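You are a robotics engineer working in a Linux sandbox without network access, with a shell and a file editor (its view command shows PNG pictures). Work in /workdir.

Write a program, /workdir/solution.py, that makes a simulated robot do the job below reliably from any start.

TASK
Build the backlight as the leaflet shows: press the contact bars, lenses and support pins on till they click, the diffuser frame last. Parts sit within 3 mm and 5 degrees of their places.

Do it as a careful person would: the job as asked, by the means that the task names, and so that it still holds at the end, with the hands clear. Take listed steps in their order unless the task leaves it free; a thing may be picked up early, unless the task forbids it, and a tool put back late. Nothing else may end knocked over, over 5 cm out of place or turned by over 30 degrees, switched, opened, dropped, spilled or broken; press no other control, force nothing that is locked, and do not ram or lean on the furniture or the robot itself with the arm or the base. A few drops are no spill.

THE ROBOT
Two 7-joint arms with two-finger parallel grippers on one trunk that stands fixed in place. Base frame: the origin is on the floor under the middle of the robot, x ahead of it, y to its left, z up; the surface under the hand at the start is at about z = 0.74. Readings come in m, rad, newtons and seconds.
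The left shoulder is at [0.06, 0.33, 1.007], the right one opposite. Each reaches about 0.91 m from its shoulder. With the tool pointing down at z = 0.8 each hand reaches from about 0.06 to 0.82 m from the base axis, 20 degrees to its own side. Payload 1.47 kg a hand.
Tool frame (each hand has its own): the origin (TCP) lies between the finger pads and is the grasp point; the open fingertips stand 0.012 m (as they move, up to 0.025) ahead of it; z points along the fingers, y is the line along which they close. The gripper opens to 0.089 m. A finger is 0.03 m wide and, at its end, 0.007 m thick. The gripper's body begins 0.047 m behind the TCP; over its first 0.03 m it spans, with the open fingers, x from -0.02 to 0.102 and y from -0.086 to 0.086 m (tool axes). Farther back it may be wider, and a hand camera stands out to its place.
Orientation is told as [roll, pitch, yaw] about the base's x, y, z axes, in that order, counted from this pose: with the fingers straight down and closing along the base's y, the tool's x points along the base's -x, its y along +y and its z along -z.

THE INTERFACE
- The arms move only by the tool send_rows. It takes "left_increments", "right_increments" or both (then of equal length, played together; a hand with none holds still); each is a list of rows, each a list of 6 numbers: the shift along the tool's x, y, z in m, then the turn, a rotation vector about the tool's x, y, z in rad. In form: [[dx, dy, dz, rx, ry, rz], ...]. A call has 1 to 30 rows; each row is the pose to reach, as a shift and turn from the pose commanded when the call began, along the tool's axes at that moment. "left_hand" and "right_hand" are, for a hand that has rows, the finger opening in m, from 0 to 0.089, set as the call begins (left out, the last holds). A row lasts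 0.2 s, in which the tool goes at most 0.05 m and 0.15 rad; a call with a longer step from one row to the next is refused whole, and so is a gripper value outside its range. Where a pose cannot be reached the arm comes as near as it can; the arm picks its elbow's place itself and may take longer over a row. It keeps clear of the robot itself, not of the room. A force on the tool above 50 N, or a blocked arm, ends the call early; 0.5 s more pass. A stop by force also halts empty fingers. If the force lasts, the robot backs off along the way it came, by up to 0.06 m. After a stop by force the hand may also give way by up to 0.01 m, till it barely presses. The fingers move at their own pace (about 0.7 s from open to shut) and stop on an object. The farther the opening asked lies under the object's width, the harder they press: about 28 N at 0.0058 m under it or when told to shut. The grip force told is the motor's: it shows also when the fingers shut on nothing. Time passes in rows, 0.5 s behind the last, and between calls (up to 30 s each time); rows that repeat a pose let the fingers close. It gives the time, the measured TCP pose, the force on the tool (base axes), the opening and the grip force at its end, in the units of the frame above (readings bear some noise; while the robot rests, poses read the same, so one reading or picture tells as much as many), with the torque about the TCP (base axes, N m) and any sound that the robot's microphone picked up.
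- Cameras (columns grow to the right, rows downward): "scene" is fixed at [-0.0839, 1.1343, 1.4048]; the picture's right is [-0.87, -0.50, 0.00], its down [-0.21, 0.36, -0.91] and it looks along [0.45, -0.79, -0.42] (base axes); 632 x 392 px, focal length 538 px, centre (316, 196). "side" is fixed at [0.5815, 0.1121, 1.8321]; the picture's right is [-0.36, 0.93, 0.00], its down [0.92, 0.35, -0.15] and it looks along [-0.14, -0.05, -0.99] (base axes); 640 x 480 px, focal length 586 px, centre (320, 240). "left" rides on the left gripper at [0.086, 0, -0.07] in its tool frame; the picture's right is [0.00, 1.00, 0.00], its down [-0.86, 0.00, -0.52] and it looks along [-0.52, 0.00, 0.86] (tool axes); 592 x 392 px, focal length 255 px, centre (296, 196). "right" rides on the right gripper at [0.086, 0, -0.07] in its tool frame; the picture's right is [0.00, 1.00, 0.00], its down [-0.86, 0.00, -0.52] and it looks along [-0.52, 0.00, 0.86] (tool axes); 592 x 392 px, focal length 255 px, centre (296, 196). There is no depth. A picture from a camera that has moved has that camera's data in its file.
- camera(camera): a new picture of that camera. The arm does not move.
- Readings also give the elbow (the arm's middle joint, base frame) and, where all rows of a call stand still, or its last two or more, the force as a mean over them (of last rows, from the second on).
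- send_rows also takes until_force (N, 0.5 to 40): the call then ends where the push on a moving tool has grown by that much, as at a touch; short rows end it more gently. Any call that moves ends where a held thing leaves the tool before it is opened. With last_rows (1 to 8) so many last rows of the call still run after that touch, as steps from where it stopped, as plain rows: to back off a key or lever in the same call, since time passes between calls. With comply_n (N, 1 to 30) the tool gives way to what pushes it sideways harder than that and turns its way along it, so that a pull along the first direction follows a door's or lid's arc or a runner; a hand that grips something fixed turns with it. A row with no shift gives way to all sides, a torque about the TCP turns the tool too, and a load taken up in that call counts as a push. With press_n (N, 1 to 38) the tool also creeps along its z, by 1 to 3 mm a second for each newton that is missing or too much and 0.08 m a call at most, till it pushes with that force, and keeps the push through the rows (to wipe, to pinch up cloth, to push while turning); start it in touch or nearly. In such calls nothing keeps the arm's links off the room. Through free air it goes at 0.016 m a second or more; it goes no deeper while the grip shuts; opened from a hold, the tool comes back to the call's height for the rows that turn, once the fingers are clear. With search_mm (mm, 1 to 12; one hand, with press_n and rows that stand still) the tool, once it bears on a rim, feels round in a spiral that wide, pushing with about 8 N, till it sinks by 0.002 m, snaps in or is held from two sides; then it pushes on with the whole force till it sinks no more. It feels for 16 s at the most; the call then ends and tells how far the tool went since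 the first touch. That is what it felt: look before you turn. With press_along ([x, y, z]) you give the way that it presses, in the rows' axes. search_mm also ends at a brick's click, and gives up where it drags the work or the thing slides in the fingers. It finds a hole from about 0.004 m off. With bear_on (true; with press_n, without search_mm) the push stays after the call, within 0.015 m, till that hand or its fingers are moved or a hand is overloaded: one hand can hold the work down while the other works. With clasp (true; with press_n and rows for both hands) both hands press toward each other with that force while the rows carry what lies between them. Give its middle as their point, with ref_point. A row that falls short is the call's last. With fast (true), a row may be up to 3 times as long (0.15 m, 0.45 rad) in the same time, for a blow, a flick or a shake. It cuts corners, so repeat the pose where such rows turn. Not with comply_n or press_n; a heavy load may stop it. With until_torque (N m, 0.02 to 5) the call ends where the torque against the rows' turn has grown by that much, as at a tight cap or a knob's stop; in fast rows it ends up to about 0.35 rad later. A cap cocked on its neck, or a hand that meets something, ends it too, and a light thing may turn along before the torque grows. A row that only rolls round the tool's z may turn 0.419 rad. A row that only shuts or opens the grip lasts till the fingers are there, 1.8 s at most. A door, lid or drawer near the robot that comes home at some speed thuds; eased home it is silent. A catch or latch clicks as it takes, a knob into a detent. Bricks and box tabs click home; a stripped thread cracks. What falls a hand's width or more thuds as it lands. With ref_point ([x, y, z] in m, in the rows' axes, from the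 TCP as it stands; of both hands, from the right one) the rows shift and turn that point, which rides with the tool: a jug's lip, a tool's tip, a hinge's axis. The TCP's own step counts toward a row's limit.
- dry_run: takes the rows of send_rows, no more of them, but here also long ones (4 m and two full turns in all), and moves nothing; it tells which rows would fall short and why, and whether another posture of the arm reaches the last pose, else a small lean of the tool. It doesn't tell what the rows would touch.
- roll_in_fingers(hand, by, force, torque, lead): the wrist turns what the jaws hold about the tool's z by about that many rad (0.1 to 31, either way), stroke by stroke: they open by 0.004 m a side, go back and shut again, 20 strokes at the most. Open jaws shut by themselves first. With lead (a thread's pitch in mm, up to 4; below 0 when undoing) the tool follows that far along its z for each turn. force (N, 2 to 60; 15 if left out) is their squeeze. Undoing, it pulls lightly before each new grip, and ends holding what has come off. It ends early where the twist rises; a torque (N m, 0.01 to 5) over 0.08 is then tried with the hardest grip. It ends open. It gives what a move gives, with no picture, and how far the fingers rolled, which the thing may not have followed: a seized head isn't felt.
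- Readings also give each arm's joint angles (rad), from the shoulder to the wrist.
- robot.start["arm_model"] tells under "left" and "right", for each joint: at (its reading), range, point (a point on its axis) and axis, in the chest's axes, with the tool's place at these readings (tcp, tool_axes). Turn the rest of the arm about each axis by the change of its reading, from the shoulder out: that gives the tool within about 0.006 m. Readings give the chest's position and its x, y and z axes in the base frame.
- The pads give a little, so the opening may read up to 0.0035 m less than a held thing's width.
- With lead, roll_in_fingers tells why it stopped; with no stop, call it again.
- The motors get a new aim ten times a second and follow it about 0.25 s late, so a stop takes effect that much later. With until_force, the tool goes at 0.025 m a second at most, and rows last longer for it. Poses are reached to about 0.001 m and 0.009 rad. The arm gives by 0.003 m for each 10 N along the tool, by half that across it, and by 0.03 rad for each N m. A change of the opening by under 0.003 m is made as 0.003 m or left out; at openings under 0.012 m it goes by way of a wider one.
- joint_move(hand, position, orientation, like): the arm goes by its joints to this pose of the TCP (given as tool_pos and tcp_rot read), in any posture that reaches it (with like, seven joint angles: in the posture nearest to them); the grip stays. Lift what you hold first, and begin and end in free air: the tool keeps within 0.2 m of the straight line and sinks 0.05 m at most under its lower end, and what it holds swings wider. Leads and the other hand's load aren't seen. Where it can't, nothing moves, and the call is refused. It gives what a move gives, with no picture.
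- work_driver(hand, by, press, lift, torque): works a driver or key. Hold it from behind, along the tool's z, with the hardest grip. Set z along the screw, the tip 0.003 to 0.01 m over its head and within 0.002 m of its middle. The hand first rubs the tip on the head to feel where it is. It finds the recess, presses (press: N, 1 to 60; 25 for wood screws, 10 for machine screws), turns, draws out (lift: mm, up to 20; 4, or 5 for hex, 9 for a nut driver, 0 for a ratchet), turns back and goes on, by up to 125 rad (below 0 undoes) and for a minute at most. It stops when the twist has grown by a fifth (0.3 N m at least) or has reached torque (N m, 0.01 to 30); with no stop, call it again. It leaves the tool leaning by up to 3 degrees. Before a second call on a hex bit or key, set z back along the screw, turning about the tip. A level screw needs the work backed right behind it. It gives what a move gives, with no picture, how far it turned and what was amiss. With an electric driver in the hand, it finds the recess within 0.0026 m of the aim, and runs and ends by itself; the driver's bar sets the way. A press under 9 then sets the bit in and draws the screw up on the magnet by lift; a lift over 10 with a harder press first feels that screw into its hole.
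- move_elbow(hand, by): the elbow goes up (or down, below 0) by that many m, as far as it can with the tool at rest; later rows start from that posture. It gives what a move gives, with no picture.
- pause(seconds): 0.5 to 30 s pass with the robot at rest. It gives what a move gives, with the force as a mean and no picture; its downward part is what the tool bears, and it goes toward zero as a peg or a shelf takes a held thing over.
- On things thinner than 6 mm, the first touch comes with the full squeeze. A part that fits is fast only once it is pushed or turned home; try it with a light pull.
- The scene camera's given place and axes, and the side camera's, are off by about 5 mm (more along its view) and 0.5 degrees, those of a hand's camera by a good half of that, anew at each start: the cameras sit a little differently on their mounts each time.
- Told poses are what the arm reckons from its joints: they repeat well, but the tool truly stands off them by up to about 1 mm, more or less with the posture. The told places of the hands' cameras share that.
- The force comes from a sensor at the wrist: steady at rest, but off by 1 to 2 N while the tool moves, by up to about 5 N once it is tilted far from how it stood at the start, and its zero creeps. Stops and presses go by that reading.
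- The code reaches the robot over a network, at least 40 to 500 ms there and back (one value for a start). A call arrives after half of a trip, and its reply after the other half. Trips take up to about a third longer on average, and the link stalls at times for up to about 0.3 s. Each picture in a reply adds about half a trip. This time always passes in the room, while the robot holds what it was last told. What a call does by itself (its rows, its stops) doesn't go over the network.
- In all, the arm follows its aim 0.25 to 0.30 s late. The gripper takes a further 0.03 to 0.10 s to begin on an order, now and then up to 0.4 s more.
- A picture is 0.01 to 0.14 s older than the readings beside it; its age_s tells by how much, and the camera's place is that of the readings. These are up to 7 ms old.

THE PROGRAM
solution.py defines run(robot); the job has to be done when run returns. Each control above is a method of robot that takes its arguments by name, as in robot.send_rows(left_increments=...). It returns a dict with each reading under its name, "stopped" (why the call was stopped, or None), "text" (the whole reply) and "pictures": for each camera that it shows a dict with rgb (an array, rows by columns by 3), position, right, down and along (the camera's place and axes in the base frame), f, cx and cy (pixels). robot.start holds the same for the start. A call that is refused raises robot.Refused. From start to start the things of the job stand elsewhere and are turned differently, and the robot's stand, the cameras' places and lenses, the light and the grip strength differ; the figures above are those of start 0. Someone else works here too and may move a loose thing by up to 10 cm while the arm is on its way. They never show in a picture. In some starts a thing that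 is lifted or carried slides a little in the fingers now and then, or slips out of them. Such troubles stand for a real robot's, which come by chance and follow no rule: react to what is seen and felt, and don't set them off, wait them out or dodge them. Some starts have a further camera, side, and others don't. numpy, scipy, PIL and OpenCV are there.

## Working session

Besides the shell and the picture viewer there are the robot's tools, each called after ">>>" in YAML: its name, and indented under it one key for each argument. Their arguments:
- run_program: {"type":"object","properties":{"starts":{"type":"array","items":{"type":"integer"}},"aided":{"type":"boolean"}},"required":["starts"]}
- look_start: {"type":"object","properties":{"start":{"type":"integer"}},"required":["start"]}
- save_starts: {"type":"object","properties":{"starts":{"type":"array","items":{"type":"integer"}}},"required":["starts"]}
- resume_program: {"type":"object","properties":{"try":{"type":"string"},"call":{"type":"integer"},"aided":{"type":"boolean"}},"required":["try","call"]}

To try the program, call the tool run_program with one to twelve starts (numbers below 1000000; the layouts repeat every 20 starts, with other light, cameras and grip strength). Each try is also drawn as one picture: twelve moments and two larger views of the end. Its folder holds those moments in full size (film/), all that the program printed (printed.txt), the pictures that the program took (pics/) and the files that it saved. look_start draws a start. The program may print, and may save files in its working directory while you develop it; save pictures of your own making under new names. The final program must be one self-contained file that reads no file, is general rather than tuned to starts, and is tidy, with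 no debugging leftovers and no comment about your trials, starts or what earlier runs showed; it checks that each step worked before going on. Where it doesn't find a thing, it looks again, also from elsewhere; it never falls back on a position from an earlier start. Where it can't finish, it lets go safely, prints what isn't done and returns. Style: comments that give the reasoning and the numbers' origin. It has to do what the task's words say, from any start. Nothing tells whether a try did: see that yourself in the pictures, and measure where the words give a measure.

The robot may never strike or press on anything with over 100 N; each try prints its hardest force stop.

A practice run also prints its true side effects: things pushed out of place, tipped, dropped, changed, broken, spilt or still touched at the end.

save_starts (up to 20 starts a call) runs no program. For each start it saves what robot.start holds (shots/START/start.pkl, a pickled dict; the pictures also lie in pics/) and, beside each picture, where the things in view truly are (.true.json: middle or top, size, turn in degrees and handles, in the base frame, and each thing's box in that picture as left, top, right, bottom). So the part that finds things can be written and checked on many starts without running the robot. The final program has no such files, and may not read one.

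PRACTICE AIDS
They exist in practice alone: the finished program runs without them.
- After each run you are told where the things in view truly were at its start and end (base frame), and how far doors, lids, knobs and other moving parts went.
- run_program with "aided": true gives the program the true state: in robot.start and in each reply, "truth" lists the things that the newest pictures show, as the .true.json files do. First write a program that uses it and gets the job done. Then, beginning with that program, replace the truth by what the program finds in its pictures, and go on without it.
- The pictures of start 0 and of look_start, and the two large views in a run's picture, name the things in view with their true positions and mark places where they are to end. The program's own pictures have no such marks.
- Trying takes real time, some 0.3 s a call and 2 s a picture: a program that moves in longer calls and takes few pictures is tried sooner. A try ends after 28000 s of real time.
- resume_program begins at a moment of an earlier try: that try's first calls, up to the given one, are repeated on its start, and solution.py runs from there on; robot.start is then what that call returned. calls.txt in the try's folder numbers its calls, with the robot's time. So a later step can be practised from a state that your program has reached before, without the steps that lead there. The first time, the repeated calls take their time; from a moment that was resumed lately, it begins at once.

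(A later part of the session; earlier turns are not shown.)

```bash
cd /workdir && cat parts/40_scene.py
```

```text
# ---------------------------------------------------------------- the scene

# The table is at about 0.74 m and the board is 10 mm thick; the fit of the pan corrects this.
BOARD_HEIGHT = 0.75
# Where a part may be, in the pan's frame (mm): the board and a hand's width round it.
SEARCH_XS, SEARCH_YS = (-290, 250), (-500, 520)
# Least support for a fit to count. True things get 0.6 to 0.95, chance fits stay under 0.45.
FOUND = 0.5
# From up to this far a pin is 11 px wide, enough to be noticed.
SIGHT = 0.33

# First guesses come from nested rectangles (half width, half length in mm, weight of the band)
# laid over a top view of the brightness, or for the pan of how little green there is.
PATTERNS = {PAN: [(66, 116, 1), (76, 126, 0), (90, 140, -1)],
            STRIP: [(8, 94, 1), (10, 96, 0), (16, 102, -1)],
            BAR: [(2, 22, 0.4), (8, 46, -1), (12, 50, 0), (18, 56, 0.6)],
            FRAME: [(58, 108, 1), (66, 116, 0), (74, 124, -1)]}


def top_view(view, xs, ys, z, cover=()):
    """The picture laid on the plane at height z (rows along x), and where it shows that plane."""
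    points = grid(xs, ys, [z])
    shape = len(xs), len(ys)
    steep = unit(view.eye - points)[:, 2] > 0.45
    steep[steep] = view.sees(points[steep], cover)
    return lookup(view.rgb, view.project(points).reshape(*shape, 2)), steep.reshape(shape)


def greenness(rgb):
    """About 0.3 on the board, in its shadows too, and about 0 on everything else."""
    return (rgb[..., 1] - rgb[..., 0]) / (rgb[..., 1] + rgb[..., 0] + 10)


def peaks(score, count, apart):
    """The highest local maxima of a map, as (row, column)."""
    tops = np.argwhere((score >= cv2.dilate(score, np.ones((apart, apart)))) & (score > 0))
    return tops[np.argsort(-score[tuple(tops.T)])[:count]]


def guesses(view, shape, z, count):
    """Likely poses for a pan, strip, bar or frame that lies level with its underside at z."""
    pitch = 4 * MM if shape in (PAN, FRAME) else 2 * MM
    xs, ys = (np.arange(-0.45, 0.45, pitch) + view.eye[k] for k in (0, 1))
    rgb, valid = top_view(view, xs, ys, z + 0.7 * shape.corners[:, 2].max())
    if not valid.any():
        return []
    layer = -np.clip(greenness(rgb), 0, 0.15) if shape is PAN else np.log(rgb.mean(2) + 10)
    layer = np.where(valid, layer, np.median(layer[valid])).astype(np.float32)
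    reach = int(np.hypot(*PATTERNS[shape][-1][:2]) * MM / pitch) + 1
    steps = np.arange(-reach, reach + 1) * pitch
    yaws = np.radians(np.arange(-90, 90, 3 if shape is STRIP else 6))
    scores = []
    for yaw in yaws:
        local = np.abs(grid(steps, steps) @ turn(yaw * UP)[:2, :2]).reshape(len(steps), -1, 2)
        kernel, inner = np.zeros(local.shape[:2], np.float32), False
        for half_x, half_y, weight in PATTERNS[shape]:
            inside = (local[..., 0] <= half_x * MM) & (local[..., 1] <= half_y * MM)
            band = inside & np.logical_not(inner)
            kernel[band], inner = weight / max(band.sum(), 1), inside
        scores.append(cv2.filter2D(layer, -1, kernel))
    scores = np.array(scores)
    return [pose((xs[i], ys[j], z), turn(yaws[scores[:, i, j].argmax()] * UP))
            for i, j in peaks(scores.max(0) * valid, count, 15)]


def coloured_like(part, view):
    """Whether a strip, bar or frame has the colours of one: shadows and printed lines can have
    their edges, but not these."""
    def colour(xs, ys, z):
        points = carry(part.frame, grid(xs, ys, [z]) * MM)
        points = points[view.sees(points)]
        return np.median(view.colours(points), 0) + 5 if len(points) >= 4 else np.full(3, np.nan)

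    along = np.linspace(-1, 1, 9)
    if part.shape is STRIP:
        return colour([-6, 6], 70 * along, 2).min() > 1.3 * colour([-15, 15], 50 * along, 0).min()
    if part.shape is BAR:
        stripe, body = colour([0], 18 * along, 11), colour([-5.5, 5.5], 40 * along, 11)
        return stripe[0] / stripe[2] > 1.25 * body[0] / body[2] and stripe[0] > 1.3 * body[0]
    return colour(50 * along, 100 * along, 10.5).mean() > 2 * colour([-70, 70], 110 * along, 22).mean()


def postures(thorough):
    """The ways that a small part can lie: shape, tilt (degrees), heading of its axis and how
    much less likely that is. Other tilts than these first ones need something to lean on."""
    ways = [(LENS, 0, 0, 0), (LENS, 180, 0, 0), (PIN, 0, 0, 0)]
    ways += [(PIN, 90, k, 0) for k in range(0, 360, 15 if thorough else 45)]
    if thorough:
        ways += [(LENS, tilt, k, 0.06) for tilt in (28, 56, 90, 122, 150) for k in range(0, 360, 20)]
        ways += [(PIN, tilt, k, 0.08) for tilt in (50, 126) for k in range(0, 360, 30)]
    else:
        ways += [(LENS, 70, k, 0.06) for k in range(0, 360, 60)]
    return ways


def resting_freedom(part):
    """How a fit may move a part that lies on the bench."""
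    if not part.shape.round:
        return freedom(4, 4, 2, yaw=4)
    if abs(part.frame[2, 2]) > 0.999:
        return freedom(3, 3, 0.7)
    axes = turn(heading(part.frame[:3, 2]) * UP)
    if part.shape is PIN and abs(part.frame[2, 2]) < 0.01:
        return freedom(3, 3, 0.7, yaw=10)
    return freedom(3, 3, 2, pitch=12, yaw=10, axes=axes)


class Scene:
    """What is known of the bench: the pan with what is seated in it, and the loose things."""

    def __init__(self):
        self.pan = None
        self.leaflet = None
        self.seated = []  # things in the pan's frame
        self.loose = []  # things in the base frame
        self.spots = np.zeros((0, 3))  # places where a part could lie, in the base frame
        self.worth = np.zeros(0)  # for each, how much it is worth a look: 0 once it has been seen

    def at(self, x, y, z=0):
        """Base frame place of a point given in the pan's frame, in mm."""
        return carry(self.pan.frame, np.array([x, y, z]) * MM)

    def placed(self, part):
        """A seated part in the base frame."""
        return Thing(part.shape, self.pan.frame @ part.frame)

    def fixed(self):
        solids = [self.pan.solid, (self.pan.frame, BENCH.boxes)]
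        solids += [self.placed(part).solid for part in self.seated]
        return solids + ([self.leaflet.solid] if self.leaflet else [])

    def solids(self, but=None):
        return self.fixed() + [thing.solid for thing in self.loose if thing is not but]

    def floor(self, points):
        """Height of the highest wide, level surface under each point."""
        boxes = [BENCH.boxes[0], BENCH.boxes[1], PAN.boxes[4]]
        boxes += [np.sort(carry(part.frame, STRIP.boxes[0]), 0) for part in self.seated if part.shape is STRIP]
        boxes, local = np.array(boxes), carry(inverse(self.pan.frame), points)[:, None, :2]
        under = ((local >= boxes[:, 0, :2]) & (local <= boxes[:, 1, :2])).all(2)
        return self.pan.frame[2, 3] + np.where(under, boxes[:, 1, 2], TABLE_TOP * MM).max(1)

    def within_search(self, point):
        x, y, _ = carry(inverse(self.pan.frame), point) / MM
        return SEARCH_XS[0] < x < SEARCH_XS[1] and SEARCH_YS[0] < y < SEARCH_YS[1]

    # The pan and the leaflet

    def find_pan(self, view):
        """Looks for the pan all over the picture."""
        height = self.pan.frame[2, 3] if self.pan else BOARD_HEIGHT
        cover = lambda pan: [(pan.frame @ part.frame, part.shape.boxes) for part in self.seated]
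        pans = [Thing(PAN, frame) for frame in guesses(view, PAN, height, 4)]
        for pan in pans:
            settle(pan, [view], 0.016, freedom(5, 5, 8, yaw=4), cover(pan))
        scores = [settle(pan, [view], 0.004, freedom(5, 5, 8, yaw=4), cover(pan)) for pan in pans]
        if not pans or max(scores) < FOUND:
            return False
        self.pan = pans[int(np.argmax(scores))]
        return True

    def track_pan(self, view, cover=()):
        """Fits the pan, with the strips that are seated in it, afresh: the board is loose, and
        each arm's reckoning is off by up to 1 mm in a way that depends on its posture."""
        strips = [part for part in self.seated if part.shape is STRIP]
        edges = [np.column_stack([carry(part.frame, STRIP.edges[:, :3]), STRIP.edges[:, 3:6] @ part.frame[:3, :3].T,
                                  STRIP.edges[:, 6:]]) for part in strips]
        whole = Thing(Shape("pan", PAN.boxes, [PAN.edges, *edges]), self.pan.frame)
        cover = [*cover, *(self.placed(part).solid for part in self.seated)]
        for span in (0.003, 0.015):
            whole.frame = self.pan.frame
            if settle(whole, [view], span, freedom(2, 2, 1.5, yaw=0.7), cover) > FOUND:
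                self.pan.frame = whole.frame
                return True
        return False

    def find_leaflet(self, views):
        """The leaflet stands somewhere behind the board and leans away from the robot."""
        shifts = grid(np.arange(-60, 61, 2), np.arange(-160, 161, 5), [0]) * MM @ self.pan.frame[:3, :3].T
        cover, tries = self.fixed()[:2], []
        for yaw in np.radians(np.arange(-14, 15, 1.5)):
            axes = self.pan.frame[:3, :3] @ turn(yaw * UP) @ turn([0, -LEAFLET_SLOPE, 0])
            page = Thing(LEAFLET, pose(self.at(175, 0, LEAFLET_LIP), axes))
            scores = slide(page, views, shifts, cover)
            tries.append((scores.max(), Thing(LEAFLET, shifted(page.frame, shifts[scores.argmax()]))))
        page = max(tries, key=lambda entry: entry[0])[1]
        fit([(page, freedom(4, 6, 1, yaw=2))], views, cover, reaches=(6, 4, 3, 2))
        if support(page, views, cover) < 0.25:
            # Not seen: keep clear of all the places where it could stand.
            axes = self.pan.frame[:3, :3] @ turn([0, -LEAFLET_SLOPE, 0])
            page = Thing(Shape("leaflet", [box((0, 330), (-330, 330), (-200, 0))]), pose(self.at(150, 0, TABLE_TOP), axes))
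        self.leaflet = page

    # Loose parts

    def begin_search(self):
        """Counts the whole bench as unseen; the board is the likelier place for a part."""
        local = grid(np.arange(*SEARCH_XS, 15), np.arange(*SEARCH_YS, 15), [0])
        spots = carry(self.pan.frame, local * MM)
        spots[:, 2] = self.floor(spots) + 7 * MM
        free = Boxes(self.fixed()).gaps(spots) > 4 * MM
        off_board = np.maximum(0, np.maximum([BOARD_XS[0], BOARD_YS[0]] - local[:, :2],
                                             local[:, :2] - [BOARD_XS[1], BOARD_YS[1]])).max(1)
        self.spots, self.worth = spots[free], np.where(off_board < 45, 1, 0.2)[free]

    def unseen(self, around):
        """The places not yet seen, and their worth for a part that is expected near `around`."""
        spots, worth = self.spots[self.worth > 0], self.worth[self.worth > 0]
        return spots, worth * np.where(np.linalg.norm((spots - around)[:, :2], axis=1) < 0.25, 1, 0.15)

    def doubt(self, place):
        """A part may have been moved, or have fallen, to anywhere within 13 cm of this place."""
        self.worth[np.linalg.norm((self.spots - place)[:, :2], axis=1) < 0.13] = 2

    def take_in(self, view):
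        """Notes all loose things that the picture shows."""
        for shape in (FRAME, STRIP, BAR):
            if sum(part.shape is shape for part in self.seated) < sum(part.shape is shape for part in SEATS):
                self.find_long(view, shape)
        self.find_small(view)
        near = (self.worth > 0) & (np.linalg.norm(self.spots - view.eye, axis=1) < SIGHT)
        near[near] = view.sees(self.spots[near], self.fixed())
        self.worth[near] = 0

    def candidates(self, shape):
        """The sighted things that may be a part of this shape, the most promising first. From
        afar a lens and a pin can be mistaken for each other."""
        things = [thing for thing in self.loose
                  if thing.shape is shape or (shape.round and thing.shape.round and not thing.seen)]
        sure = [thing for thing in things if thing.shape is shape and not thing.trouble]
        if not sure and (self.worth >= 1).sum() > 40 and False:
            return []
        return sorted(things, key=lambda thing: (thing.trouble, thing.shape is not shape, not thing.fresh,
                                                 distance(thing.frame, self.pan.frame) - thing.score))

    def remember(self, part):
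        """Adds a part, in place of any that was thought to lie there."""
        for other in self.loose:
            if self.same_place(part, other):
                part.trouble = other.trouble
        self.loose = [other for other in self.loose if not self.same_place(part, other)] + [part]

    def forget(self, part):
        self.loose = [other for other in self.loose if other is not part]

    @staticmethod
    def same_place(a, b):
        alike = a.shape is b.shape or (a.shape.round and b.shape.round)
        return alike and np.linalg.norm((a.middle - b.middle)[:2]) < (0.05 if a.shape is FRAME else 0.011)

    def find_long(self, view, shape):
        """Notes the strips, bars or frames that the picture shows."""
        cover = [self.pan.solid]
        height = self.pan.frame[2, 3] + (RAIL_TOP * MM if shape is STRIP else 0)
        taken = [self.placed(part) for part in self.seated] + [thing for thing in self.loose if thing.seen]
        for frame in guesses(view, shape, height, 6 if shape is BAR else 3):
            part = Thing(shape, frame)
            if not self.within_search(part.middle) or any(self.same_place(part, other) for other in taken):
                continue
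            settle(part, [view], 0.009, freedom(4, 4, 3, yaw=4), cover)
            part.score = settle(part, [view], 0.003, freedom(4, 4, 3, yaw=4), cover)
            if part.score > FOUND and coloured_like(part, view) and not any(self.same_place(part, other) for other in taken):
                self.remember(part)

    def confirm(self, thing, views):
        """What close views show at the place where a thing was sighted; None if nothing."""
        if thing.shape.round:
            part, score = self.identify(thing.middle, views)
        else:
            part, cover = Thing(thing.shape, thing.frame), [self.pan.solid]
            settle(part, views, 0.012, resting_freedom(part), cover)
            score = settle(part, views, 0.003, resting_freedom(part), cover) * coloured_like(part, views[0])
        if score < FOUND:
            return None
        part.seen, part.score, part.trouble = True, score, thing.trouble
        self.remember(part)
        return part

    def refit(self, part, view):
        """Fits a part once more, from right over it. False if it isn't there any more."""
        cover = self.solids(but=part)
        if part.shape.round and not view.sees(part.middle[None] + 5 * MM * UP, cover)[0]:
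            return True
        again = Thing(part.shape, part.frame)
        way = freedom(2, 2, 0.3) if part.shape.round else freedom(2, 2, 0.7, yaw=1)
        if settle(again, [view], 0.003, way, cover) < FOUND - 0.1 or distance(again.frame, part.frame) > 3.5 * MM:
            return False
        part.frame = again.frame
        return True

    def fit_held(self, part, view):
        """Fits a part that is in the fingers, and gives its support. It can only have slid and
        turned in the plane of the pads."""
        axes = view.tool[:3, :3]
        way = freedom(2, 0.4, 0.5, 0.5, 2, 0.5, axes) if part.shape is not FRAME else freedom(2, 0.5, 1, 2, 1, 0.5, axes)
        fit([(part, way)], [view], shaded=part.shape.round, reaches=(6, 4, 3, 2, 2))
        return support(part, [view], shaded=part.shape.round)

    def find_small(self, view):
        """Notes the lenses and pins that the picture shows: blobs of their size, lighter or less
        green than what is round them, whose outline fits."""
        pitch, height = 1.5 * MM, self.pan.frame[2, 3] + 4 * MM
        xs, ys = (np.arange(-0.3, 0.3, pitch) + view.eye[k] for k in (0, 1))
        rgb, valid = top_view(view, xs, ys, height)
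        layer = cv2.GaussianBlur(np.log(rgb[..., 2] + 10) - 2 * greenness(rgb), (0, 0), 4.5 * MM / pitch)
        xx, yy, xy = (cv2.Sobel(layer, -1, a, b, ksize=3) / 4 for a, b in ((2, 0), (0, 2), (1, 1)))
        # The lesser curvature is high on a blob but not on a line or an edge.
        blob = (-(xx + yy) / 2 - np.hypot((xx - yy) / 2, xy)) * (4.5 * MM / pitch) ** 2
        cover = self.fixed() + [thing.solid for thing in self.loose if not thing.shape.round]
        solids = Boxes(cover)
        for i, j in peaks(((blob - 0.012) * valid).astype(np.float32), 60, 7):
            place = np.array([xs[i], ys[j], height])
            for _ in range(2):
                drop = (self.floor(place[None])[0] + 6 * MM - view.eye[2]) / (place - view.eye)[2]
                place = view.eye + drop * (place - view.eye)
            known = any(part.shape.round and np.linalg.norm((part.middle - place)[:2]) < 0.008 for part in self.loose)
            if (known or not self.within_search(place) or solids.gaps(place[None])[0] < 4 * MM
                    or not view.sees(place[None], cover)[0]):
                continue
            part, score = self.identify(place, [view], thorough=False)
            if score > FOUND:
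                part.score = score
                self.remember(part)

    def identify(self, place, views, thorough=True):
        """The small part near `place` and the way it lies: each posture is slid over the
        pictures, the best few are fitted, and the one with the most support wins."""
        cover = self.fixed() + [thing.solid for thing in self.loose if not thing.shape.round]
        steps = np.arange(-8, 8.1, 1) * MM if thorough else np.arange(-6, 6.1, 1.5) * MM
        shifts = grid(steps, steps, [0])
        ground = self.floor(place[None])[0]
        shifts[:, 2] = self.floor(place + shifts) - ground
        tries = []
        for shape, tilt, bearing, doubt in postures(thorough):
            part = Thing(shape, pose(axes=turn(np.radians(bearing) * UP) @ turn([0, np.radians(tilt), 0])))
            part.frame = shifted(part.frame, np.r_[(place - part.middle)[:2], ground - part.bottom])
            scores = slide(part, views, shifts, cover)
            part.frame = shifted(part.frame, shifts[scores.argmax()])
            tries.append((scores.max() - doubt, doubt, part))
        flat, tilted = tries[:3], sorted(tries[3:], key=lambda entry: -entry[0])
        lying = [entry for entry in tilted if not entry[1]]
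        finals = []
        for _, doubt, part in flat + lying[:3 if thorough else 1] + [e for e in tilted if e[1]][:5 if thorough else 1]:
            fit([(part, resting_freedom(part))], views, cover, reaches=(2, 2, 2))
            finals.append((support(part, views, cover) - doubt, part))
        score, part = max(finals, key=lambda entry: entry[0])
        return part, score
```

```bash
cd /workdir && cat parts/50_arm.py
```

```text
# ---------------------------------------------------------------- the arms

FINGERS_DOWN = np.diag([-1.0, 1.0, -1.0])
WIDE_OPEN = 0.088
# The hand camera in the tool frame, as the robot's description gives it.
CAMERA = pose((0.086, 0, -0.07), turn([0, -0.543, 0]) @ turn([0, 0, np.pi / 2]))


class Setback(Exception):
    """A step didn't work; the job looks again and goes on from what it then finds."""


def attitude(yaw, lean=0.0):
    """Tool axes: fingers down, turned by yaw, leaning about the line along which they close
    (a lean above 0 raises the camera's side)."""
    return turn(yaw * UP) @ turn([0, lean, 0]) @ FINGERS_DOWN


class Arm:
    """One arm with its gripper and camera. `readings` is shared and always the newest."""

    def __init__(self, robot, readings, name):
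        self.robot, self.readings, self.name = robot, readings, name
        self.side = 1 if name == "left" else -1
        chest = pose(readings["chest position"], np.transpose(readings["chest axes"]))
        self.shoulder = carry(chest, readings["arm_model"][name]["point"][0])
        self.rest = pose((0.33, self.side * 0.44, 0.98), attitude(self.side * np.pi / 2))
        self.aim = self.tool  # rows count from the commanded pose, which no reading tells
        self.mount = None  # how the camera truly sits, from its told pose; None till calibrated
        self.held = None  # the thing in the fingers, in the tool frame

    @property
    def tool(self):
        axes = Rotation.from_euler("xyz", self.readings[self.name + "_tcp_rot"]).as_matrix()
        return pose(self.readings[self.name + "_tool_pos"], axes @ FINGERS_DOWN)

    @property
    def opening(self):
        return self.readings[self.name + "_grip_width"]

    @property
    def force(self):
        return np.array(self.readings[self.name + "_force"])

    @property
    def load(self):
        """The held thing in the base frame."""
        return Thing(self.held.shape, self.tool @ self.held.frame)

    def note(self, reply):
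        self.readings.update(reply)
        return reply

    def look(self):
        picture = self.note(self.robot.camera(camera=self.name))["pictures"][self.name]
        return View(picture, np.eye(4) if self.mount is None else self.mount, self.tool, self.opening)

    # What the arm can reach

    def wrist(self, frame):
        """The wrist, 0.247 m behind the TCP in the arm's model, as seen from the shoulder."""
        return frame[:3, 3] - 0.247 * frame[:3, 2] - self.shoulder

    def stretch(self, frame):
        """Distance from the shoulder to the sixth joint, which is offset from the tool's axis by
        0.076 m. It is 0.649 m with the arm straight."""
        wrist = self.wrist(frame)
        along = wrist @ frame[:3, 2]
        return np.hypot(along, np.linalg.norm(wrist - along * frame[:3, 2]) - 0.076)

    def wind(self, frame):
        """About how far the last joint is from its lower stop, 0 to 2 pi."""
        level = turn(swing(frame[:3, 2], -UP)) @ frame[:3, :3]
        return self.side * (heading(-level[:, 0]) - heading(self.wrist(frame))) % (2 * np.pi)

    def strain(self, frame):
        """Cost of a pose that is near the arm's limits; infinite beyond them."""
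        stretch, wind, radius = self.stretch(frame), self.wind(frame), np.linalg.norm(self.wrist(frame)[:2])
        if stretch > 0.641 or not 0.35 < wind < 5.6 or radius < 0.17:
            return np.inf
        return (max(0, stretch - 0.615) * 120 + max(0, 0.24 - radius) * 40
                + max(0, 0.9 - wind, wind - 4.8) * 4 + 0.05 * abs(wind - 2.2))

    def pulled_in(self, frame, stretch=0.63):
        """The pose, drawn toward the shoulder if it is too far out."""
        inward = -unit(self.wrist(frame) * [1, 1, 0])
        for _ in range(3):
            frame = shifted(frame, max(0, self.stretch(frame) - stretch) * inward)
        return frame

    def between(self, start, end, step=0.04):
        """Rows from one pose to another. The yaw goes the way round that keeps the last joint
        off its stops, which may be the longer way."""
        def stance(frame):
            yaw = heading(self.wrist(frame)) + self.side * self.wind(frame)
            return np.r_[frame[:3, 3], yaw, Rotation.from_matrix(attitude(yaw).T @ frame[:3, :3]).as_rotvec()]

        a, b = stance(start), stance(end)
        if np.linalg.norm(twist_between(start, end)[3:]) < 0.3:
            b[3] = a[3] + (b[3] - a[3] + np.pi) % (2 * np.pi) - np.pi
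        # A row may turn 0.15 rad.
        count = int(max(np.linalg.norm((b - a)[:3]) / step, np.linalg.norm((b - a)[3:]) / 0.13)) + 1
        return [pose(s[:3], attitude(s[3]) @ turn(s[4:])) for s in np.linspace(a, b, count + 1)[1:]]

    def route(self, start, end, obstacles, opening, held=None):
        """Rows up, across and down, with the way across as low as leaves 2 cm of room. The arm
        lags by a row and a half, so the corners are repeated. None if there is no such way."""
        hand = hand_boxes(opening)
        for rise in (0, 0.015, 0.03, 0.05, 0.08, 0.12, 0.17, 0.23):
            top = max(start[2, 3], end[2, 3]) + rise
            first, last = (self.pulled_in(shifted(frame, (top - frame[2, 3]) * UP), max(0.635, self.stretch(frame)))
                           for frame in (start, end))
            across = self.between(first, last)
            if all(obstacles.room(frame, hand, 0.02) >= 0.02
                   and (held is None or obstacles.room(frame @ held.frame, held.shape.boxes, 0.02) >= 0.02)
                   for frame in [first] + self.between(first, last, step=0.025)):
                up = self.between(start, first) + [first] if distance(start, first) > 2 * MM else []
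                down = [last] + self.between(last, end, step=0.03) if distance(last, end) > 2 * MM else []
                return up + across + down
        return None

    def rows(self, poses):
        return [twist_between(np.eye(4), inverse(self.aim) @ frame).tolist() for frame in poses]

    def first_short(self, poses):
        """Index of the first pose that the robot's dry run doesn't reach; None if it reaches all."""
        picked = np.unique(np.linspace(0, len(poses) - 1, 30).round().astype(int))
        reply = self.robot.dry_run(**{self.name + "_increments": self.rows([poses[k] for k in picked])})
        short = re.search(r"fall short: rows? (\d+)", reply["text"])
        return picked[int(short.group(1)) - 1] if short else None

    # Moving

    def send(self, poses, opening=None, **options):
        """One call of send_rows."""
        options[self.name + "_increments"] = self.rows(poses)
        if opening is not None:
            options[self.name + "_hand"] = float(np.clip(opening, 0, WIDE_OPEN))
        reply = self.note(self.robot.send_rows(**options))
        miss = twist_between(poses[-1], self.tool)
        arrived = np.linalg.norm(miss[:3]) < 4 * MM and np.linalg.norm(miss[3:]) < 0.035
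        self.aim = poses[-1] if arrived and not reply["stopped"] else self.tool
        return reply

    def follow(self, poses, opening=None):
        """Moves through free air."""
        # 20 rows turn less than half a turn, beyond which a rotation vector is ambiguous.
        for part in np.array_split(np.array(poses), -(-len(poses) // 20)):
            reply = self.send(list(part), opening)
            if reply["stopped"] or not np.array_equal(self.aim, part[-1]):
                raise Setback(f"the {self.name} arm stopped short: {reply['stopped']}")

    def move(self, goal, opening=None, step=0.03):
        self.follow(self.between(self.aim, goal, step), opening)

    def rise(self, height):
        self.move(self.pulled_in(shifted(self.aim, height * UP), 0.644), step=0.02)

    def grip(self, opening):
        """The fingers need 0.7 s for their whole way, and may begin 0.4 s late."""
        return self.send([self.aim] * 4, opening)

    def align(self, goal, point=(0, 0, 0), tolerance=0.45 * MM):
        """Brings a point of the tool frame to where it is at the goal pose. The arm ends up to
        1 mm and half a degree off its aim, but its readings tell by how much."""
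        self.move(goal)
        for _ in range(3):
            miss = twist_between(self.tool @ pose(point), goal @ pose(point))
            if np.linalg.norm(miss[:2]) < tolerance and np.linalg.norm(miss[3:]) < 0.006:
                return
            miss[3:] *= np.abs(miss[3:]) > 0.004
            self.send([twisted(self.aim @ pose(point), miss) @ inverse(pose(point))])

    def lower(self, way, beyond, force=3.0):
        """Goes down till something is felt, and tells whether it was. The touch is expected
        after `way`; the last 4 mm and what lies `beyond` go at 5 mm a second, since a stop takes
        0.25 s and the arm is stiff (3 N a mm)."""
        start, quick = self.aim, max(way - 4 * MM, 0)
        drops = np.linspace(0, quick, int(quick / (4 * MM)) + 2)[1:] if quick else []
        drops = np.r_[drops, np.linspace(quick, way + beyond, int((way + beyond - quick) / MM) + 2)[1:]]
        for part in np.array_split(drops, -(-len(drops) // 30)):
            if self.send([shifted(start, -drop * UP) for drop in part], until_force=force)["stopped"]:
                # The commanded pose now lies on the rows' line, as far down as the tool got.
                self.aim = shifted(start, (self.tool[2, 3] - start[2, 3]) * UP)
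                return True
        return False

    def press(self, force, search=None):
        """Presses straight down, feeling round for the seat if asked to. Tells whether it
        clicked, and leaves no push behind that would drag the board at the next move."""
        options = {"press_n": force, "press_along": (-UP @ self.aim[:3, :3]).tolist()}
        options.update({"search_mm": search} if search else {"comply_n": 2})
        reply = self.send([self.aim] * 10, **options)
        clicked = re.search(r"heard:.*(snap|click)", reply["text"]) is not None
        if not reply["stopped"]:
            self.aim = self.tool
            self.send([self.aim] * 6, press_n=1, press_along=options["press_along"], comply_n=2)
        self.aim = self.tool
        return clicked

    def unwind(self, goal):
        """Goes to a pose in free air by the joints, into the usual posture with the elbow up
        and a little out: the arms don't always start in it."""
        azimuth = -self.side * heading(self.wrist(goal))
        like = [azimuth + 0.5, -0.55, -0.5, 2.1, -0.3, 1.5, self.wind(goal) - np.pi + 0.3]
        angles = Rotation.from_matrix(goal[:3, :3] @ FINGERS_DOWN).as_euler("xyz")
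        try:
            self.note(self.robot.joint_move(hand=self.name, position=goal[:3, 3].tolist(),
                                            orientation=angles.tolist(), like=[float(a) for a in like]))
        except self.robot.Refused:
            return False
        self.aim = self.tool
        return True
```

```bash
cd /workdir && cat parts/60_plans.py
```

```text
# ---------------------------------------------------------------- planning

# Height over a grip from which the hand looks once more and comes straight down.
HOVER = 0.04
# A part that leans less than this is taken as standing upright.
UPRIGHT = np.radians(12)
# Let go at up to this tilt, a part drops onto its underside: its centre of mass is well inside
# the rim, which it passes at 54 degrees for a pin and 65 for a lens.
RIGHTS_ITSELF = {PIN: np.radians(35), LENS: np.radians(55)}


def cheapest(options, *stages):
    """Best-first search. Options are pairs of a cost and a plan; each stage turns a plan into
    such pairs of an added cost and a fuller plan. Yields the finished plans, cheapest first."""
    order, heap = itertools.count(), []

    def push(base, depth, pairs):
        for cost, plan in pairs:
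            if cost < np.inf:
                heapq.heappush(heap, (base + cost, next(order), depth, plan))

    push(0, 0, options)
    while heap:
        cost, _, depth, plan = heapq.heappop(heap)
        if depth == len(stages):
            yield plan
        else:
            push(cost, depth + 1, stages[depth](plan))


def extended(plan, **more):
    return SimpleNamespace(**{**vars(plan), **more})


def crowding(obstacles, tool, opening):
    """Cost of how near the hand comes to things. The fingertips are meant to be 1 mm over the
    floor, so they are tested 3 mm higher, where only what stands beside them is nearer than 4."""
    hand = hand_boxes(opening)
    fingers = obstacles.room(shifted(tool, 3 * MM * UP), hand[:4], 4 * MM) / MM
    body = obstacles.room(tool, hand[4:], 12 * MM) / MM if fingers > 1 else 0
    return (4 - fingers) ** 2 + 0.3 * (12 - body) if body > 2.5 else np.inf


def in_view(tool, opening, points, obstacles):
    """Which points a hand camera would show with the tool at this pose."""
    camera = tool @ CAMERA
    local = carry(inverse(camera), points)
    # The picture reaches 1.16 and 0.77 to the sides of the camera's axis; its rim doesn't count.
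    shown = (np.abs(local[:, :2]) < local[:, 2:] * [1.05, 0.68]).all(1)
    for cover in (Boxes([(tool, hand_boxes(opening, grow=3)[:8])]), obstacles):
        if shown.any():
            shown[shown] = ~cover.hide(camera[:3, 3], points[shown])
    return shown


class Planner:
    """Chooses where to look from, how to grip a part and where to let it go."""

    def __init__(self, scene, arms):
        self.scene, self.arms = scene, arms
        self.refused = []  # arms and poses that turned out to be beyond reach

    def obstacles(self, but=None):
        return Boxes(self.scene.solids(but) + [(self.scene.pan.frame, ROOM)])

    def strain(self, arm, tool):
        for other, frame in self.refused:
            if other is arm and distance(frame, tool) < 0.03 and np.trace(frame[:3, :3].T @ tool[:3, :3]) > 2.9:
                return np.inf
        return arm.strain(tool)

    def effort(self, arm, tool):
        """Cost of getting there: a second or so for each unit."""
        change = 2 * (distance(arm.aim, arm.rest) < 0.01)
        return self.strain(arm, tool) + change + 2 * distance(arm.aim, tool) + 0.3 * abs(arm.wind(tool) - arm.wind(arm.aim))

    def yaws(self, count):
        return heading(self.scene.pan.frame[:3, 0]) + np.arange(count) * 2 * np.pi / count

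    # Where to look from

    def vantages(self, arms, target, reach, earlier=(), but=None):
        """Poses that show `target` from about `reach` away, if possible along a line 40 degrees
        off those of the earlier views."""
        obstacles = self.obstacles(but)
        probes = target + np.vstack([spokes(6) * 0.011 + 4 * MM * UP])

        def options():
            for arm, yaw, lean, far in itertools.product(arms, self.yaws(16), (0, 0.28, 0.55), (1, 1.25, 1.6)):
                camera = pose(axes=attitude(yaw, lean)) @ CAMERA
                tool = pose(target - far * reach * camera[:3, 2] - camera[:3, 3], attitude(yaw, lean))
                tool = arm.pulled_in(tool, 0.615)
                line = target - carry(tool, CAMERA[:3, 3])
                alike = sum(max(0, 0.7 - angle_between(line, target - view.eye)) for view in earlier)
                flat = max(0, angle_between(line, -UP) - 0.6)
                cost = self.effort(arm, tool) + 6 * (np.linalg.norm(line) / reach - 1) + 2 * lean + 12 * (alike + flat)
                yield cost, SimpleNamespace(arm=arm, tool=tool)

        def clear(plan):
            if obstacles.room(plan.tool, hand_boxes(WIDE_OPEN), 0.02) >= 0.02:
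                shown = in_view(plan.tool, WIDE_OPEN, probes, obstacles).mean()
                yield (10 * (1 - shown) if shown >= 0.5 else np.inf), plan

        return cheapest(options(), clear)

    def lookouts(self, spots, worth, earlier):
        """Poses that show the most worth of the given spots from near enough."""
        obstacles = self.obstacles()
        cover = Boxes(self.scene.fixed())
        places = grid(np.arange(-260, 221, 60), np.arange(-450, 481, 70), [0])

        def options():
            for x, y, _ in places:
                eye = self.scene.at(x, y, 235)
                near = np.linalg.norm(spots - eye, axis=1) < SIGHT
                if worth[near].sum() < 1 or any(np.linalg.norm(eye - other) < 0.03 for other in earlier):
                    continue
                for arm, yaw in itertools.product(self.arms, self.yaws(8)):
                    tool = pose(eye - attitude(yaw) @ CAMERA[:3, 3], attitude(yaw))
                    # The gain is first taken to be all that is near, and corrected when it matters.
                    yield (self.effort(arm, tool) - 8 * np.log(worth[near].sum()),
                           SimpleNamespace(arm=arm, tool=tool, near=near))

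        def gain(plan):
            if obstacles.room(plan.tool, hand_boxes(WIDE_OPEN), 0.02) >= 0.02:
                shown = worth[plan.near][in_view(plan.tool, WIDE_OPEN, spots[plan.near], cover)].sum()
                yield (8 * np.log(worth[plan.near].sum() / shown) if shown >= 1 else np.inf), plan

        return cheapest(options(), gain)

    # How to grip

    def holds(self, part):
        """Ways to have a part between the pads: cost, heading of the closing line, width, and
        the line along which the pads bear on it."""
        shape = part.shape
        line = carry(part.frame, np.outer(np.linspace(*shape.wall, 15), UP))
        if shape is FRAME:
            return [(0, heading(part.frame[:3, 0]), shape.width, line + s * 0.0702 * part.frame[:3, 0]) for s in SIDES]
        if not shape.round:
            return [(0, heading(part.frame[:3, 0]), shape.width, line)]
        if abs(part.axis[2]) > np.cos(UPRIGHT):
            return [(0, yaw, shape.width, line) for yaw in self.yaws(24)[:12]]
        ways = [(0, heading(part.axis) + np.pi / 2, shape.width, line)]
        if shape is PIN and abs(part.axis[2]) < 0.1:
            # End to end, for a pin that lies along a wall.
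            length = shape.corners[:, 2].max()
            line = carry(part.frame, length / 2 * UP) + np.outer(np.linspace(-2, 2, 15) * MM, UP)
            ways.append((6, heading(part.axis), length, line))
        return ways

    def grips(self, part):
        """Grips with the part up to 13.5 mm off the middle of the pads, to get by a wall or to
        tip it over the fingers' edge, and with a lean, which reaches farther."""
        shape = part.shape
        offsets = (0, 4, -4, 7.5, -7.5, 11, -11, 13.5, -13.5) if shape.round else (0,)
        for cost, across, width, line in self.holds(part):
            middle, tip, length = line.mean(0), fingertip(width), np.linalg.norm(line[-1] - line[0])
            low = max(part.bottom + shape.tips, self.scene.floor(middle[None])[0] + MM)
            for side, offset, lean in itertools.product(SIDES, offsets, (0, 6, -6, 12, -12, 20, -20)):
                axes = attitude(across + side * np.pi / 2, np.radians(lean))
                # The lower corner of the fingertips comes to the height `low`.
                depth = tip + (middle[2] - low - axes[2, 0] * offset * MM - abs(axes[2, 0]) * 15 * MM) / axes[2, 2]
                tool = pose(middle - axes @ [offset * MM, 0, depth], axes)
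                # The pads end 1.7 mm before the fingertips; their sides' last 2.5 mm don't count.
                x, _, z = carry(inverse(tool), line).T
                bearing = np.mean((np.abs(x) < 12.5 * MM) & (z < tip - 1.7 * MM)) * length / MM
                if bearing < (0 if shape is STRIP else 1.2):
                    continue
                style = cost + abs(lean) / 5 + 0.12 * abs(offset) + 3 * max(0, 2.5 - bearing)
                for arm in self.arms:
                    yield (style + self.strain(arm, tool) + self.strain(arm, shifted(tool, HOVER * UP)) / 10
                           + (distance(arm.aim, arm.rest) < 0.01),
                           SimpleNamespace(arm=arm, part=part, grip=tool, width=width, low=low, lean=np.radians(lean),
                                           hold=inverse(tool) @ part.frame, style=(arm.name, cost, offset, lean)))

    # Where to let go

    def free_spots(self, obstacles):
        """Three places on the board with room round them, near the rails if possible: both
        arms reach there."""
        spots = grid([-160, -125], np.arange(-300, 301, 30), [0])
        room = obstacles.gaps(np.array([self.scene.at(x, y, 8) for x, y, _ in spots]))
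        crowded = [sum(np.linalg.norm((thing.middle - self.scene.at(x, y))[:2]) < 0.05 for thing in self.scene.loose)
                   for x, y, _ in spots]
        near_rail = np.abs(np.abs(spots[:, 1]) - RAIL_Y) < 35
        order = np.argsort(np.abs(spots[:, 1]) + 1000 * (np.array(crowded) + near_rail + (room < 7 * MM)))
        return [self.scene.at(*spots[k]) for k in order[:4]]

    @staticmethod
    def over(plan, axes, spot):
        """The pose with these axes at which the held part touches the floor at `spot`."""
        part = Thing(plan.part.shape, pose(axes=axes) @ plan.hold)
        return pose(spot - np.r_[part.middle[:2], part.bottom], axes)

    def seatings(self, plan, seat):
        for yaw in self.yaws(24 if seat.shape.round else 2) - self.yaws(1):
            target = self.scene.placed(seat).frame @ pose(axes=turn(yaw * UP))
            yield 0, target @ inverse(plan.hold)

    def standings(self, plan, spots):
        """The hand leans till the part is so near upright that it drops onto its underside.
        It can lean 60 degrees with the camera up, and 30 with it down."""
        for lean in np.radians([-30, -15, 0, 15, 30, 45, 60]):
            tilt = angle_between(attitude(0, lean) @ plan.hold[:3, 2], UP)
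            if tilt < RIGHTS_ITSELF[plan.part.shape]:
                for spot, yaw in itertools.product(spots, self.yaws(12)):
                    yield 4 * tilt + abs(lean), self.over(plan, attitude(yaw, lean), spot)

    def proppings(self, plan):
        """A lens on its back can't be turned far enough in one grip. It is turned by 65 degrees
        and leant against a rail, dome first, its middle 6 mm from it; a push then tips it over."""
        for rail, side, x in itertools.product(SIDES, SIDES, (-155, -130)):
            axes = attitude(self.yaws(1)[0] + side * np.pi / 2, np.radians(65))
            yield (rail == side), self.over(plan, axes, self.scene.at(x, rail * RAIL_Y + side * (3 + 6)))

    def relays(self, plan, spots):
        """The part is put down as it lies, where either arm can take it in any way. One that
        lies on its side is turned so that the next grip finds the wrist well off its stops."""
        for spot, yaw in itertools.product(spots, self.yaws(12)):
            tool = self.over(plan, attitude(yaw, plan.lean), spot)
            axis, cost = tool[:3, :3] @ plan.hold[:3, 2], 0
            if abs(axis[2]) < np.cos(UPRIGHT):
                cost = abs(plan.arm.wind(pose(tool[:3, 3], attitude(heading(-axis)))) - 2.5)
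            yield cost, tool

    def releases(self, seat, obstacles):
        """The stages of the search that give a grip its release."""
        spots = self.free_spots(obstacles)

        def purposes(plan):
            part = plan.part
            if part.tilt < UPRIGHT:
                yield (0 if seat else np.inf), extended(plan, purpose="seat", poses=self.seatings(plan, seat))
            elif part.shape.round:
                yield 0, extended(plan, purpose="stand", poses=self.standings(plan, spots))
                if part.shape is LENS and part.tilt > np.pi - UPRIGHT:
                    yield 0, extended(plan, purpose="prop", poses=self.proppings(plan))
            yield 14, extended(plan, purpose="relay", poses=self.relays(plan, spots))

        def poses(plan):
            for cost, tool in plan.poses:
                cost += self.strain(plan.arm, tool) + 0.1 * abs(plan.arm.wind(tool) - plan.arm.wind(plan.grip))
                yield cost, extended(plan, release=tool)

        def room(plan):
            cost = crowding(obstacles, plan.release, plan.width + 6 * MM)
            if plan.purpose == "relay" and cost < np.inf:
                lifted = shifted(plan.release @ plan.hold, 6 * MM * UP)
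                cost += 0 if obstacles.room(lifted, plan.part.shape.boxes, 5 * MM) >= 5 * MM else np.inf
            yield cost, plan

        return purposes, poses, room

    def transfers(self, part, seat):
        """Plans that take the part to its seat, or a step nearer to it; the best first."""
        obstacles, tried = self.obstacles(but=part), {}

        def room(plan):
            hidden = not in_view(shifted(plan.grip, HOVER * UP), WIDE_OPEN, part.middle[None] + 5 * MM * UP, obstacles)[0]
            for slack, cost in ((9 * MM, 0), (5 * MM, 3)):
                cost += crowding(obstacles, plan.grip, plan.width + slack) + 2 * (hidden and part.shape.round)
                yield cost, extended(plan, opening=plan.width + slack)

        def fresh(plan):
            # Grips that differ only in yaw have the same releases, so a few of them will do.
            tried[plan.style] = tried.get(plan.style, 0) + 1
            yield (0 if tried[plan.style] <= 4 else np.inf), plan

        return cheapest(self.grips(part), room, fresh, *self.releases(seat, obstacles))
```

```bash
cd /workdir && cat parts/70_job.py
```

```text
# ---------------------------------------------------------------- the job

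# Height over its seat at which a held part is measured; the posts are 13 mm high.
SEAT_HOVER = 0.02
# Height over its seat at which a part that is off its place first meets something.
FIRST_TOUCH = {STRIP: 13 * MM, BAR: 11 * MM, LENS: 2.5 * MM, PIN: 5.5 * MM, FRAME: 8 * MM}


class Job:
    def __init__(self, robot):
        readings = dict(robot.start)
        self.arms = [Arm(robot, readings, name) for name in ("right", "left")]
        self.scene = Scene()
        self.planner = Planner(self.scene, self.arms)
        self.lookouts = []  # where the camera has stood since the search last began afresh

    # Getting about

    def route(self, arm, start, goal, opening, held=None, but=None):
        return arm.route(start, goal, self.planner.obstacles(but), opening, held)

    def park(self, arm):
        if distance(arm.aim, arm.rest) > 0.01:
            rows = self.route(arm, arm.aim, arm.rest, arm.opening, arm.held)
            if rows and arm.first_short(rows) is None:
                arm.follow(rows)
            else:
                arm.rise(max(0, self.scene.at(0, 0, 200)[2] - arm.aim[2, 3]))
                arm.unwind(arm.rest)

    def take_turn(self, arm):
        """One arm works at a time; the other waits out of the way."""
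        for other in self.arms:
            if other is not arm:
                self.park(other)

    def travel(self, arm, goal, opening=None):
        self.take_turn(arm)
        rows = self.route(arm, arm.aim, goal, max(arm.opening, opening or 0), arm.held)
        if rows is None:
            raise Setback("there is no free way")
        arm.follow(rows, opening)

    def visit(self, plans):
        """Goes to the first of the planned viewpoints that its arm reaches; gives that arm."""
        for plan in itertools.islice(plans, 25):
            arm = plan.arm
            if self.planner.strain(arm, plan.tool) < np.inf:
                self.take_turn(arm)
                rows = self.route(arm, arm.aim, plan.tool, WIDE_OPEN)
                if rows and arm.first_short(rows) is None:
                    if arm.opening < 0.08 and len(rows) > 2:
                        # The fingers spread only once the hand is up and away.
                        arm.follow(rows[:2])
                        rows = rows[2:]
                    arm.follow(rows, WIDE_OPEN)
                    return arm
                self.planner.refused.append((arm, plan.tool))
        return None

    # Looking

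    def get_ready(self):
        """Finds the pan and the leaflet and calibrates both hand cameras."""
        for arm in self.arms[::-1]:
            arm.unwind(arm.rest)
        views = []
        for arm, y in ((self.arms[0], -0.1), (self.arms[1], 0.1), (self.arms[0], -0.25), (self.arms[1], 0.25)):
            # From here the picture takes in the whole bench.
            if arm.unwind(pose((0.34, y, 1.06), attitude(arm.side * 0.4))):
                views = [arm.look()]
                if self.scene.find_pan(views[0]):
                    break
                arm.unwind(arm.rest)
        else:
            raise Setback("the pan isn't to be seen")
        self.scene.find_leaflet(views)
        for arm in (arm, *(other for other in self.arms if other is not arm)):
            views = self.calibrate(arm, views)
            if views:
                self.scene.find_leaflet(views)
            views = []

    def calibrate(self, arm, overviews):
        """Views from all round tell the camera's error from the pan's place."""
        scene, views = self.scene, []
        while len(views) < 4:
            if not self.visit(self.planner.vantages([arm], scene.at(-60, 0, 25), 0.22, views)):
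                break
            views.append(arm.look())
        if len(views) < 2:
            raise Setback(f"the {arm.name} camera can't be calibrated")
        for view in views:
            scene.find_long(view, STRIP)
        targets = [scene.pan] + [thing for thing in scene.loose if thing.shape is STRIP]
        fit([(thing, freedom(3, 3, 3, yaw=1)) for thing in targets], views, [scene.pan.solid],
            mount_freedom=freedom(3, 3, 3, 0.4, 0.4, 0.4), reaches=(8, 8, 6, 4, 3, 2, 2))
        if support(scene.pan, views) < FOUND:
            raise Setback(f"the {arm.name} camera's pictures of the pan don't agree")
        arm.mount = inverse(views[0].told) @ views[0].camera
        for view in overviews:
            view.camera = view.told @ arm.mount
        self.unsorted = getattr(self, "unsorted", []) + views
        return views + overviews if overviews else []

    def look_over(self, around=None):
        """Looks at the most promising part of the bench that hasn't been seen yet."""
        spots, worth = self.scene.unseen(around)
        arm = self.visit(self.planner.lookouts(spots, worth, self.lookouts))
        if arm:
            view = arm.look()
            self.lookouts.append(view.eye)
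            self.scene.take_in(view)
        return arm is not None

    def inspect(self, thing):
        """Looks closely at a thing that was sighted, a small one from two sides. Gives what is
        really there, or None."""
        scene, views = self.scene, []
        reach = 0.15 if thing.shape.round else 0.28 if thing.shape is FRAME else 0.19
        target = thing.middle + (0 if thing.shape.round else 8 * MM) * UP
        for _ in range(2 if thing.shape.round else 1):
            arm = self.visit(self.planner.vantages(self.arms, target, reach, views, but=thing))
            if arm:
                views.append(arm.look())
        scene.forget(thing)
        found = scene.confirm(thing, views) if views else None
        for view in views:
            scene.take_in(view)
        if found is None:
            scene.doubt(thing.middle)
        return found

    def find(self, shape):
        """A loose part of this shape, freshly inspected."""
        scene = self.scene
        # Strips come in front of the pan, lenses and pins to its right, the rest to its left.
        usual = scene.at(-140, 0) if shape is STRIP else scene.at(0, -250) if shape.round else scene.at(-60, 280)
        for _ in range(2):
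            for _ in range(25):
                sighted = scene.candidates(shape)
                if sighted:
                    part = self.inspect(sighted[0])
                    if part and part.shape is shape:
                        return part
                elif not self.look_over(usual):
                    break
            scene.begin_search()
        return None

    # Handling

    def choose(self, part, seat):
        """The best plan for a part that the robot's own dry run bears out."""
        trials = 0
        for plan in self.planner.transfers(part, seat):
            arm = plan.arm
            if self.planner.strain(arm, plan.grip) + self.planner.strain(arm, plan.release) == np.inf:
                continue
            above, beyond = shifted(plan.grip, HOVER * UP), shifted(plan.release, SEAT_HOVER * UP)
            there = self.route(arm, arm.aim, above, plan.opening)
            onward = self.route(arm, above, beyond, plan.width, Thing(part.shape, plan.hold), but=part)
            short = 0 if there is None else np.inf
            if there and onward:
                self.take_turn(arm)
                there += [plan.grip] * (len(there) // 8 + 2)
                short = arm.first_short(there + onward + [plan.release])
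                if short is None:
                    return plan
            self.planner.refused.append((arm, plan.grip if short < len(there or [0]) else plan.release))
            trials += 1
            if trials > 20:
                break
        return None

    def pick(self, plan):
        arm, part, scene = plan.arm, plan.part, self.scene
        self.travel(arm, shifted(plan.grip, HOVER * UP), plan.opening)
        # It may have been moved while the arm was on its way.
        before = part.frame
        if not scene.refit(part, arm.look()):
            scene.forget(part)
            scene.doubt(part.middle)
            raise Setback(f"the {part.shape.name} is no longer where it was")
        grip = part.frame @ inverse(before) @ plan.grip if not part.shape.round else shifted(
            plan.grip, part.frame[:3, 3] - before[:3, 3])
        grip = shifted(grip, (plan.grip[2, 3] - grip[2, 3]) * UP * part.shape.round)
        arm.align(shifted(grip, 0.025 * UP))
        # Heights from the arm's joints are off by up to 1.5 mm, so the floor is felt for.
        tips = carry(grip, corners_of(hand_boxes(plan.opening)[0]) * [[1, 1, 1]])
        tips = np.vstack([tips, carry(grip, corners_of(hand_boxes(plan.opening)[1]))])
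        floor = part.bottom + 10.5 * MM if part.shape is FRAME else scene.floor(tips).max()
        spare = plan.low - floor
        feel = spare < 2.6 * MM
        touched = arm.lower(0.025 + spare * feel, 3 * MM * feel)
        error = arm.tool[2, 3] - (grip[2, 3] - spare) if touched else 0
        if touched and (error > 2.8 * MM or not feel):
            arm.rise(HOVER)
            part.seen = False
            raise Setback(f"the fingers met something {error / MM:.0f} mm over the floor")
        if touched:
            arm.move(shifted(arm.aim, spare * UP))
        elif feel:
            arm.move(shifted(arm.aim, (3 * MM + spare) * UP))
        arm.grip(0)
        scene.forget(part)
        if not plan.width - 3.5 * MM < arm.opening < plan.width + 1.5 * MM:
            closed = arm.opening
            arm.grip(plan.opening)
            arm.rise(HOVER)
            scene.remember(Thing(part.shape, part.frame))
            raise Setback(f"the fingers closed to {closed / MM:.1f} mm on the {part.shape.name}")
        # Closing has centred the part between the pads and squared it to them.
        moved = inverse(arm.tool) @ shifted(grip, error * UP) @ plan.hold
        arm.held = Thing(part.shape, shifted(plan.hold, (moved[:3, 3] - plan.hold[:3, 3]) * [1, 0, 1]))
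        arm.width = arm.opening
        arm.rise(HOVER)

    def check_hold(self, arm):
        if arm.opening < arm.width - 3 * MM:
            raise Setback(f"the {arm.held.shape.name} has slipped out")

    def let_go(self, arm):
        """Opens and backs out along the fingers."""
        part = arm.load
        arm.grip(arm.width + 7 * MM)
        arm.held = None
        arm.move(shifted(arm.aim, 0.012 * UP - 0.022 * arm.aim[:3, 2]), step=0.012)
        return part

    def set_down(self, plan):
        """Puts the held part on the board: to stand it up, turn it over or take it anew."""
        arm, scene = plan.arm, self.scene
        self.travel(arm, shifted(plan.release, SEAT_HOVER * UP))
        self.check_hold(arm)
        arm.align(shifted(plan.release @ plan.hold @ inverse(arm.held.frame), 0.012 * UP), arm.held.middle)
        arm.lower(0.012, 5 * MM, force=2)
        part = self.let_go(arm)
        if plan.purpose == "prop":
            self.tip_over(arm, part)
        scene.remember(Thing(part.shape, part.frame if plan.purpose == "relay" else pose(
            np.r_[part.middle[:2], part.bottom])))
        scene.loose[-1].fresh = True

    def tip_over(self, arm, lens):
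        """The shut fingers pass over the rail and push the top of the leaning lens, 17 mm high,
        on over its rim."""
        toward = unit(lens.axis * [1, 1, 0])
        axes = attitude(heading(-toward))
        start = np.r_[lens.middle[:2], lens.bottom + 13.5 * MM + fingertip(0)] + 0.032 * toward
        self.travel(arm, pose(start + 0.03 * UP, axes), 0)
        arm.move(pose(start, axes), step=0.012)
        arm.move(pose(start - 0.029 * toward + 2 * MM * UP, axes), step=0.012)
        arm.rise(HOVER)

    def aim_at(self, arm, seat):
        """The tool pose that seats the held part, from one picture of both it and the pan."""
        view = arm.look()
        if not self.scene.track_pan(view, [arm.load.solid]):
            raise Setback("the pan isn't where it was")
        part = arm.load
        score = self.scene.fit_held(part, view)
        if score > 0.35:
            arm.held.frame = inverse(arm.tool) @ part.frame
        part, target = arm.load, self.scene.placed(seat)
        level = turn(swing(part.axis, target.axis))
        if not part.shape.round:
            spin = heading(target.frame[:3, 1]) - heading(level @ part.frame[:3, 1])
            level = turn(((spin + np.pi / 2) % np.pi - np.pi / 2) * UP) @ level
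        return pose(target.frame[:3, 3], level @ part.frame[:3, :3]) @ inverse(arm.held.frame)

    def insert(self, plan, seat):
        """Lowers the held part onto its seat and, but for a strip, presses it till it clicks."""
        arm, shape = plan.arm, seat.shape
        self.travel(arm, shifted(plan.release, SEAT_HOVER * UP))
        for force in (18, 24, 28, 28):
            self.check_hold(arm)
            goal, free = self.aim_at(arm, seat), arm.force
            arm.align(shifted(goal, (FIRST_TOUCH[shape] + 4 * MM) * UP), arm.held.frame[:3, 3])
            arm.lower(4 * MM, FIRST_TOUCH[shape] + 4 * MM)
            height = arm.tool[2, 3] - goal[2, 3]
            if shape in (STRIP, FRAME):
                if height < 3.5 * MM:
                    return
            elif shape.round or height < 5 * MM:
                if arm.press(force, search=4 if shape.round else None):
                    return
                # No click was heard: a light pull tells whether it holds all the same.
                arm.move(shifted(arm.aim, 2 * MM * UP))
                if free[2] - arm.force[2] > 1.5:
                    arm.move(shifted(arm.aim, -2 * MM * UP))
                    return
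            arm.move(shifted(goal, SEAT_HOVER * UP), step=0.01)
        raise Setback(f"the {shape.name} doesn't go home")

    def press_frame(self, arm, seat):
        pass

    def fill(self, seat):
        """One round of work on a seat. Tells whether the seat is filled now."""
        part = self.find(seat.shape)
        if part is None:
            raise GiveUp(f"no {seat.shape.name} is to be found")
        plan = self.choose(part, seat)
        if plan is None:
            part.trouble += 1
            raise Setback(f"no grip fits the {part.shape.name} where it lies")
        self.pick(plan)
        if plan.purpose != "seat":
            self.set_down(plan)
            return False
        self.insert(plan, seat)
        self.let_go(plan.arm)
        self.scene.seated.append(seat)
        plan.arm.rise(0.03)
        self.check_seat(plan.arm, seat)
        return True

    def check_seat(self, arm, seat):
        view = arm.look()
        self.scene.track_pan(view)

    def recover(self):
        """After a setback: a part that is still held is put down, one that is lost is looked
        for under the hand, and the hands come up into free air."""
        for arm in self.arms:
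            if arm.held and arm.opening < arm.width - 3 * MM:
                place, arm.held = arm.load.middle, None
                self.scene.doubt(place)
                arm.rise(0.03)
                self.look_over(place)
            elif arm.held:
                arm.rise(0.03)
                plan = SimpleNamespace(arm=arm, part=arm.load, hold=arm.held.frame, grip=arm.aim, width=arm.width,
                                       lean=np.arcsin(arm.aim[2, 0]))
                for plan in itertools.islice(cheapest([(0, plan)], *self.planner.releases(None, self.planner.obstacles())), 1):
                    self.set_down(plan)

    def build(self):
        self.get_ready()
        self.scene.begin_search()
        for view in self.unsorted:
            self.scene.take_in(view)
        for seat in SEATS:
            for _ in range(10):
                try:
                    if self.fill(seat):
                        break
                except Setback as setback:
                    print(f"Setback: {setback}.")
                    self.recover()
            else:
                raise GiveUp(f"the {seat.shape.name} can't be fitted")


class GiveUp(Exception):
    """The job can't be finished."""


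def run(robot):
    job = Job(robot)
    try:
        job.build()
        print("The backlight is built.")
    except (GiveUp, Setback) as reason:
        print(f"Not done: {reason}.")
    for arm in job.arms:
        job.park(arm)
```

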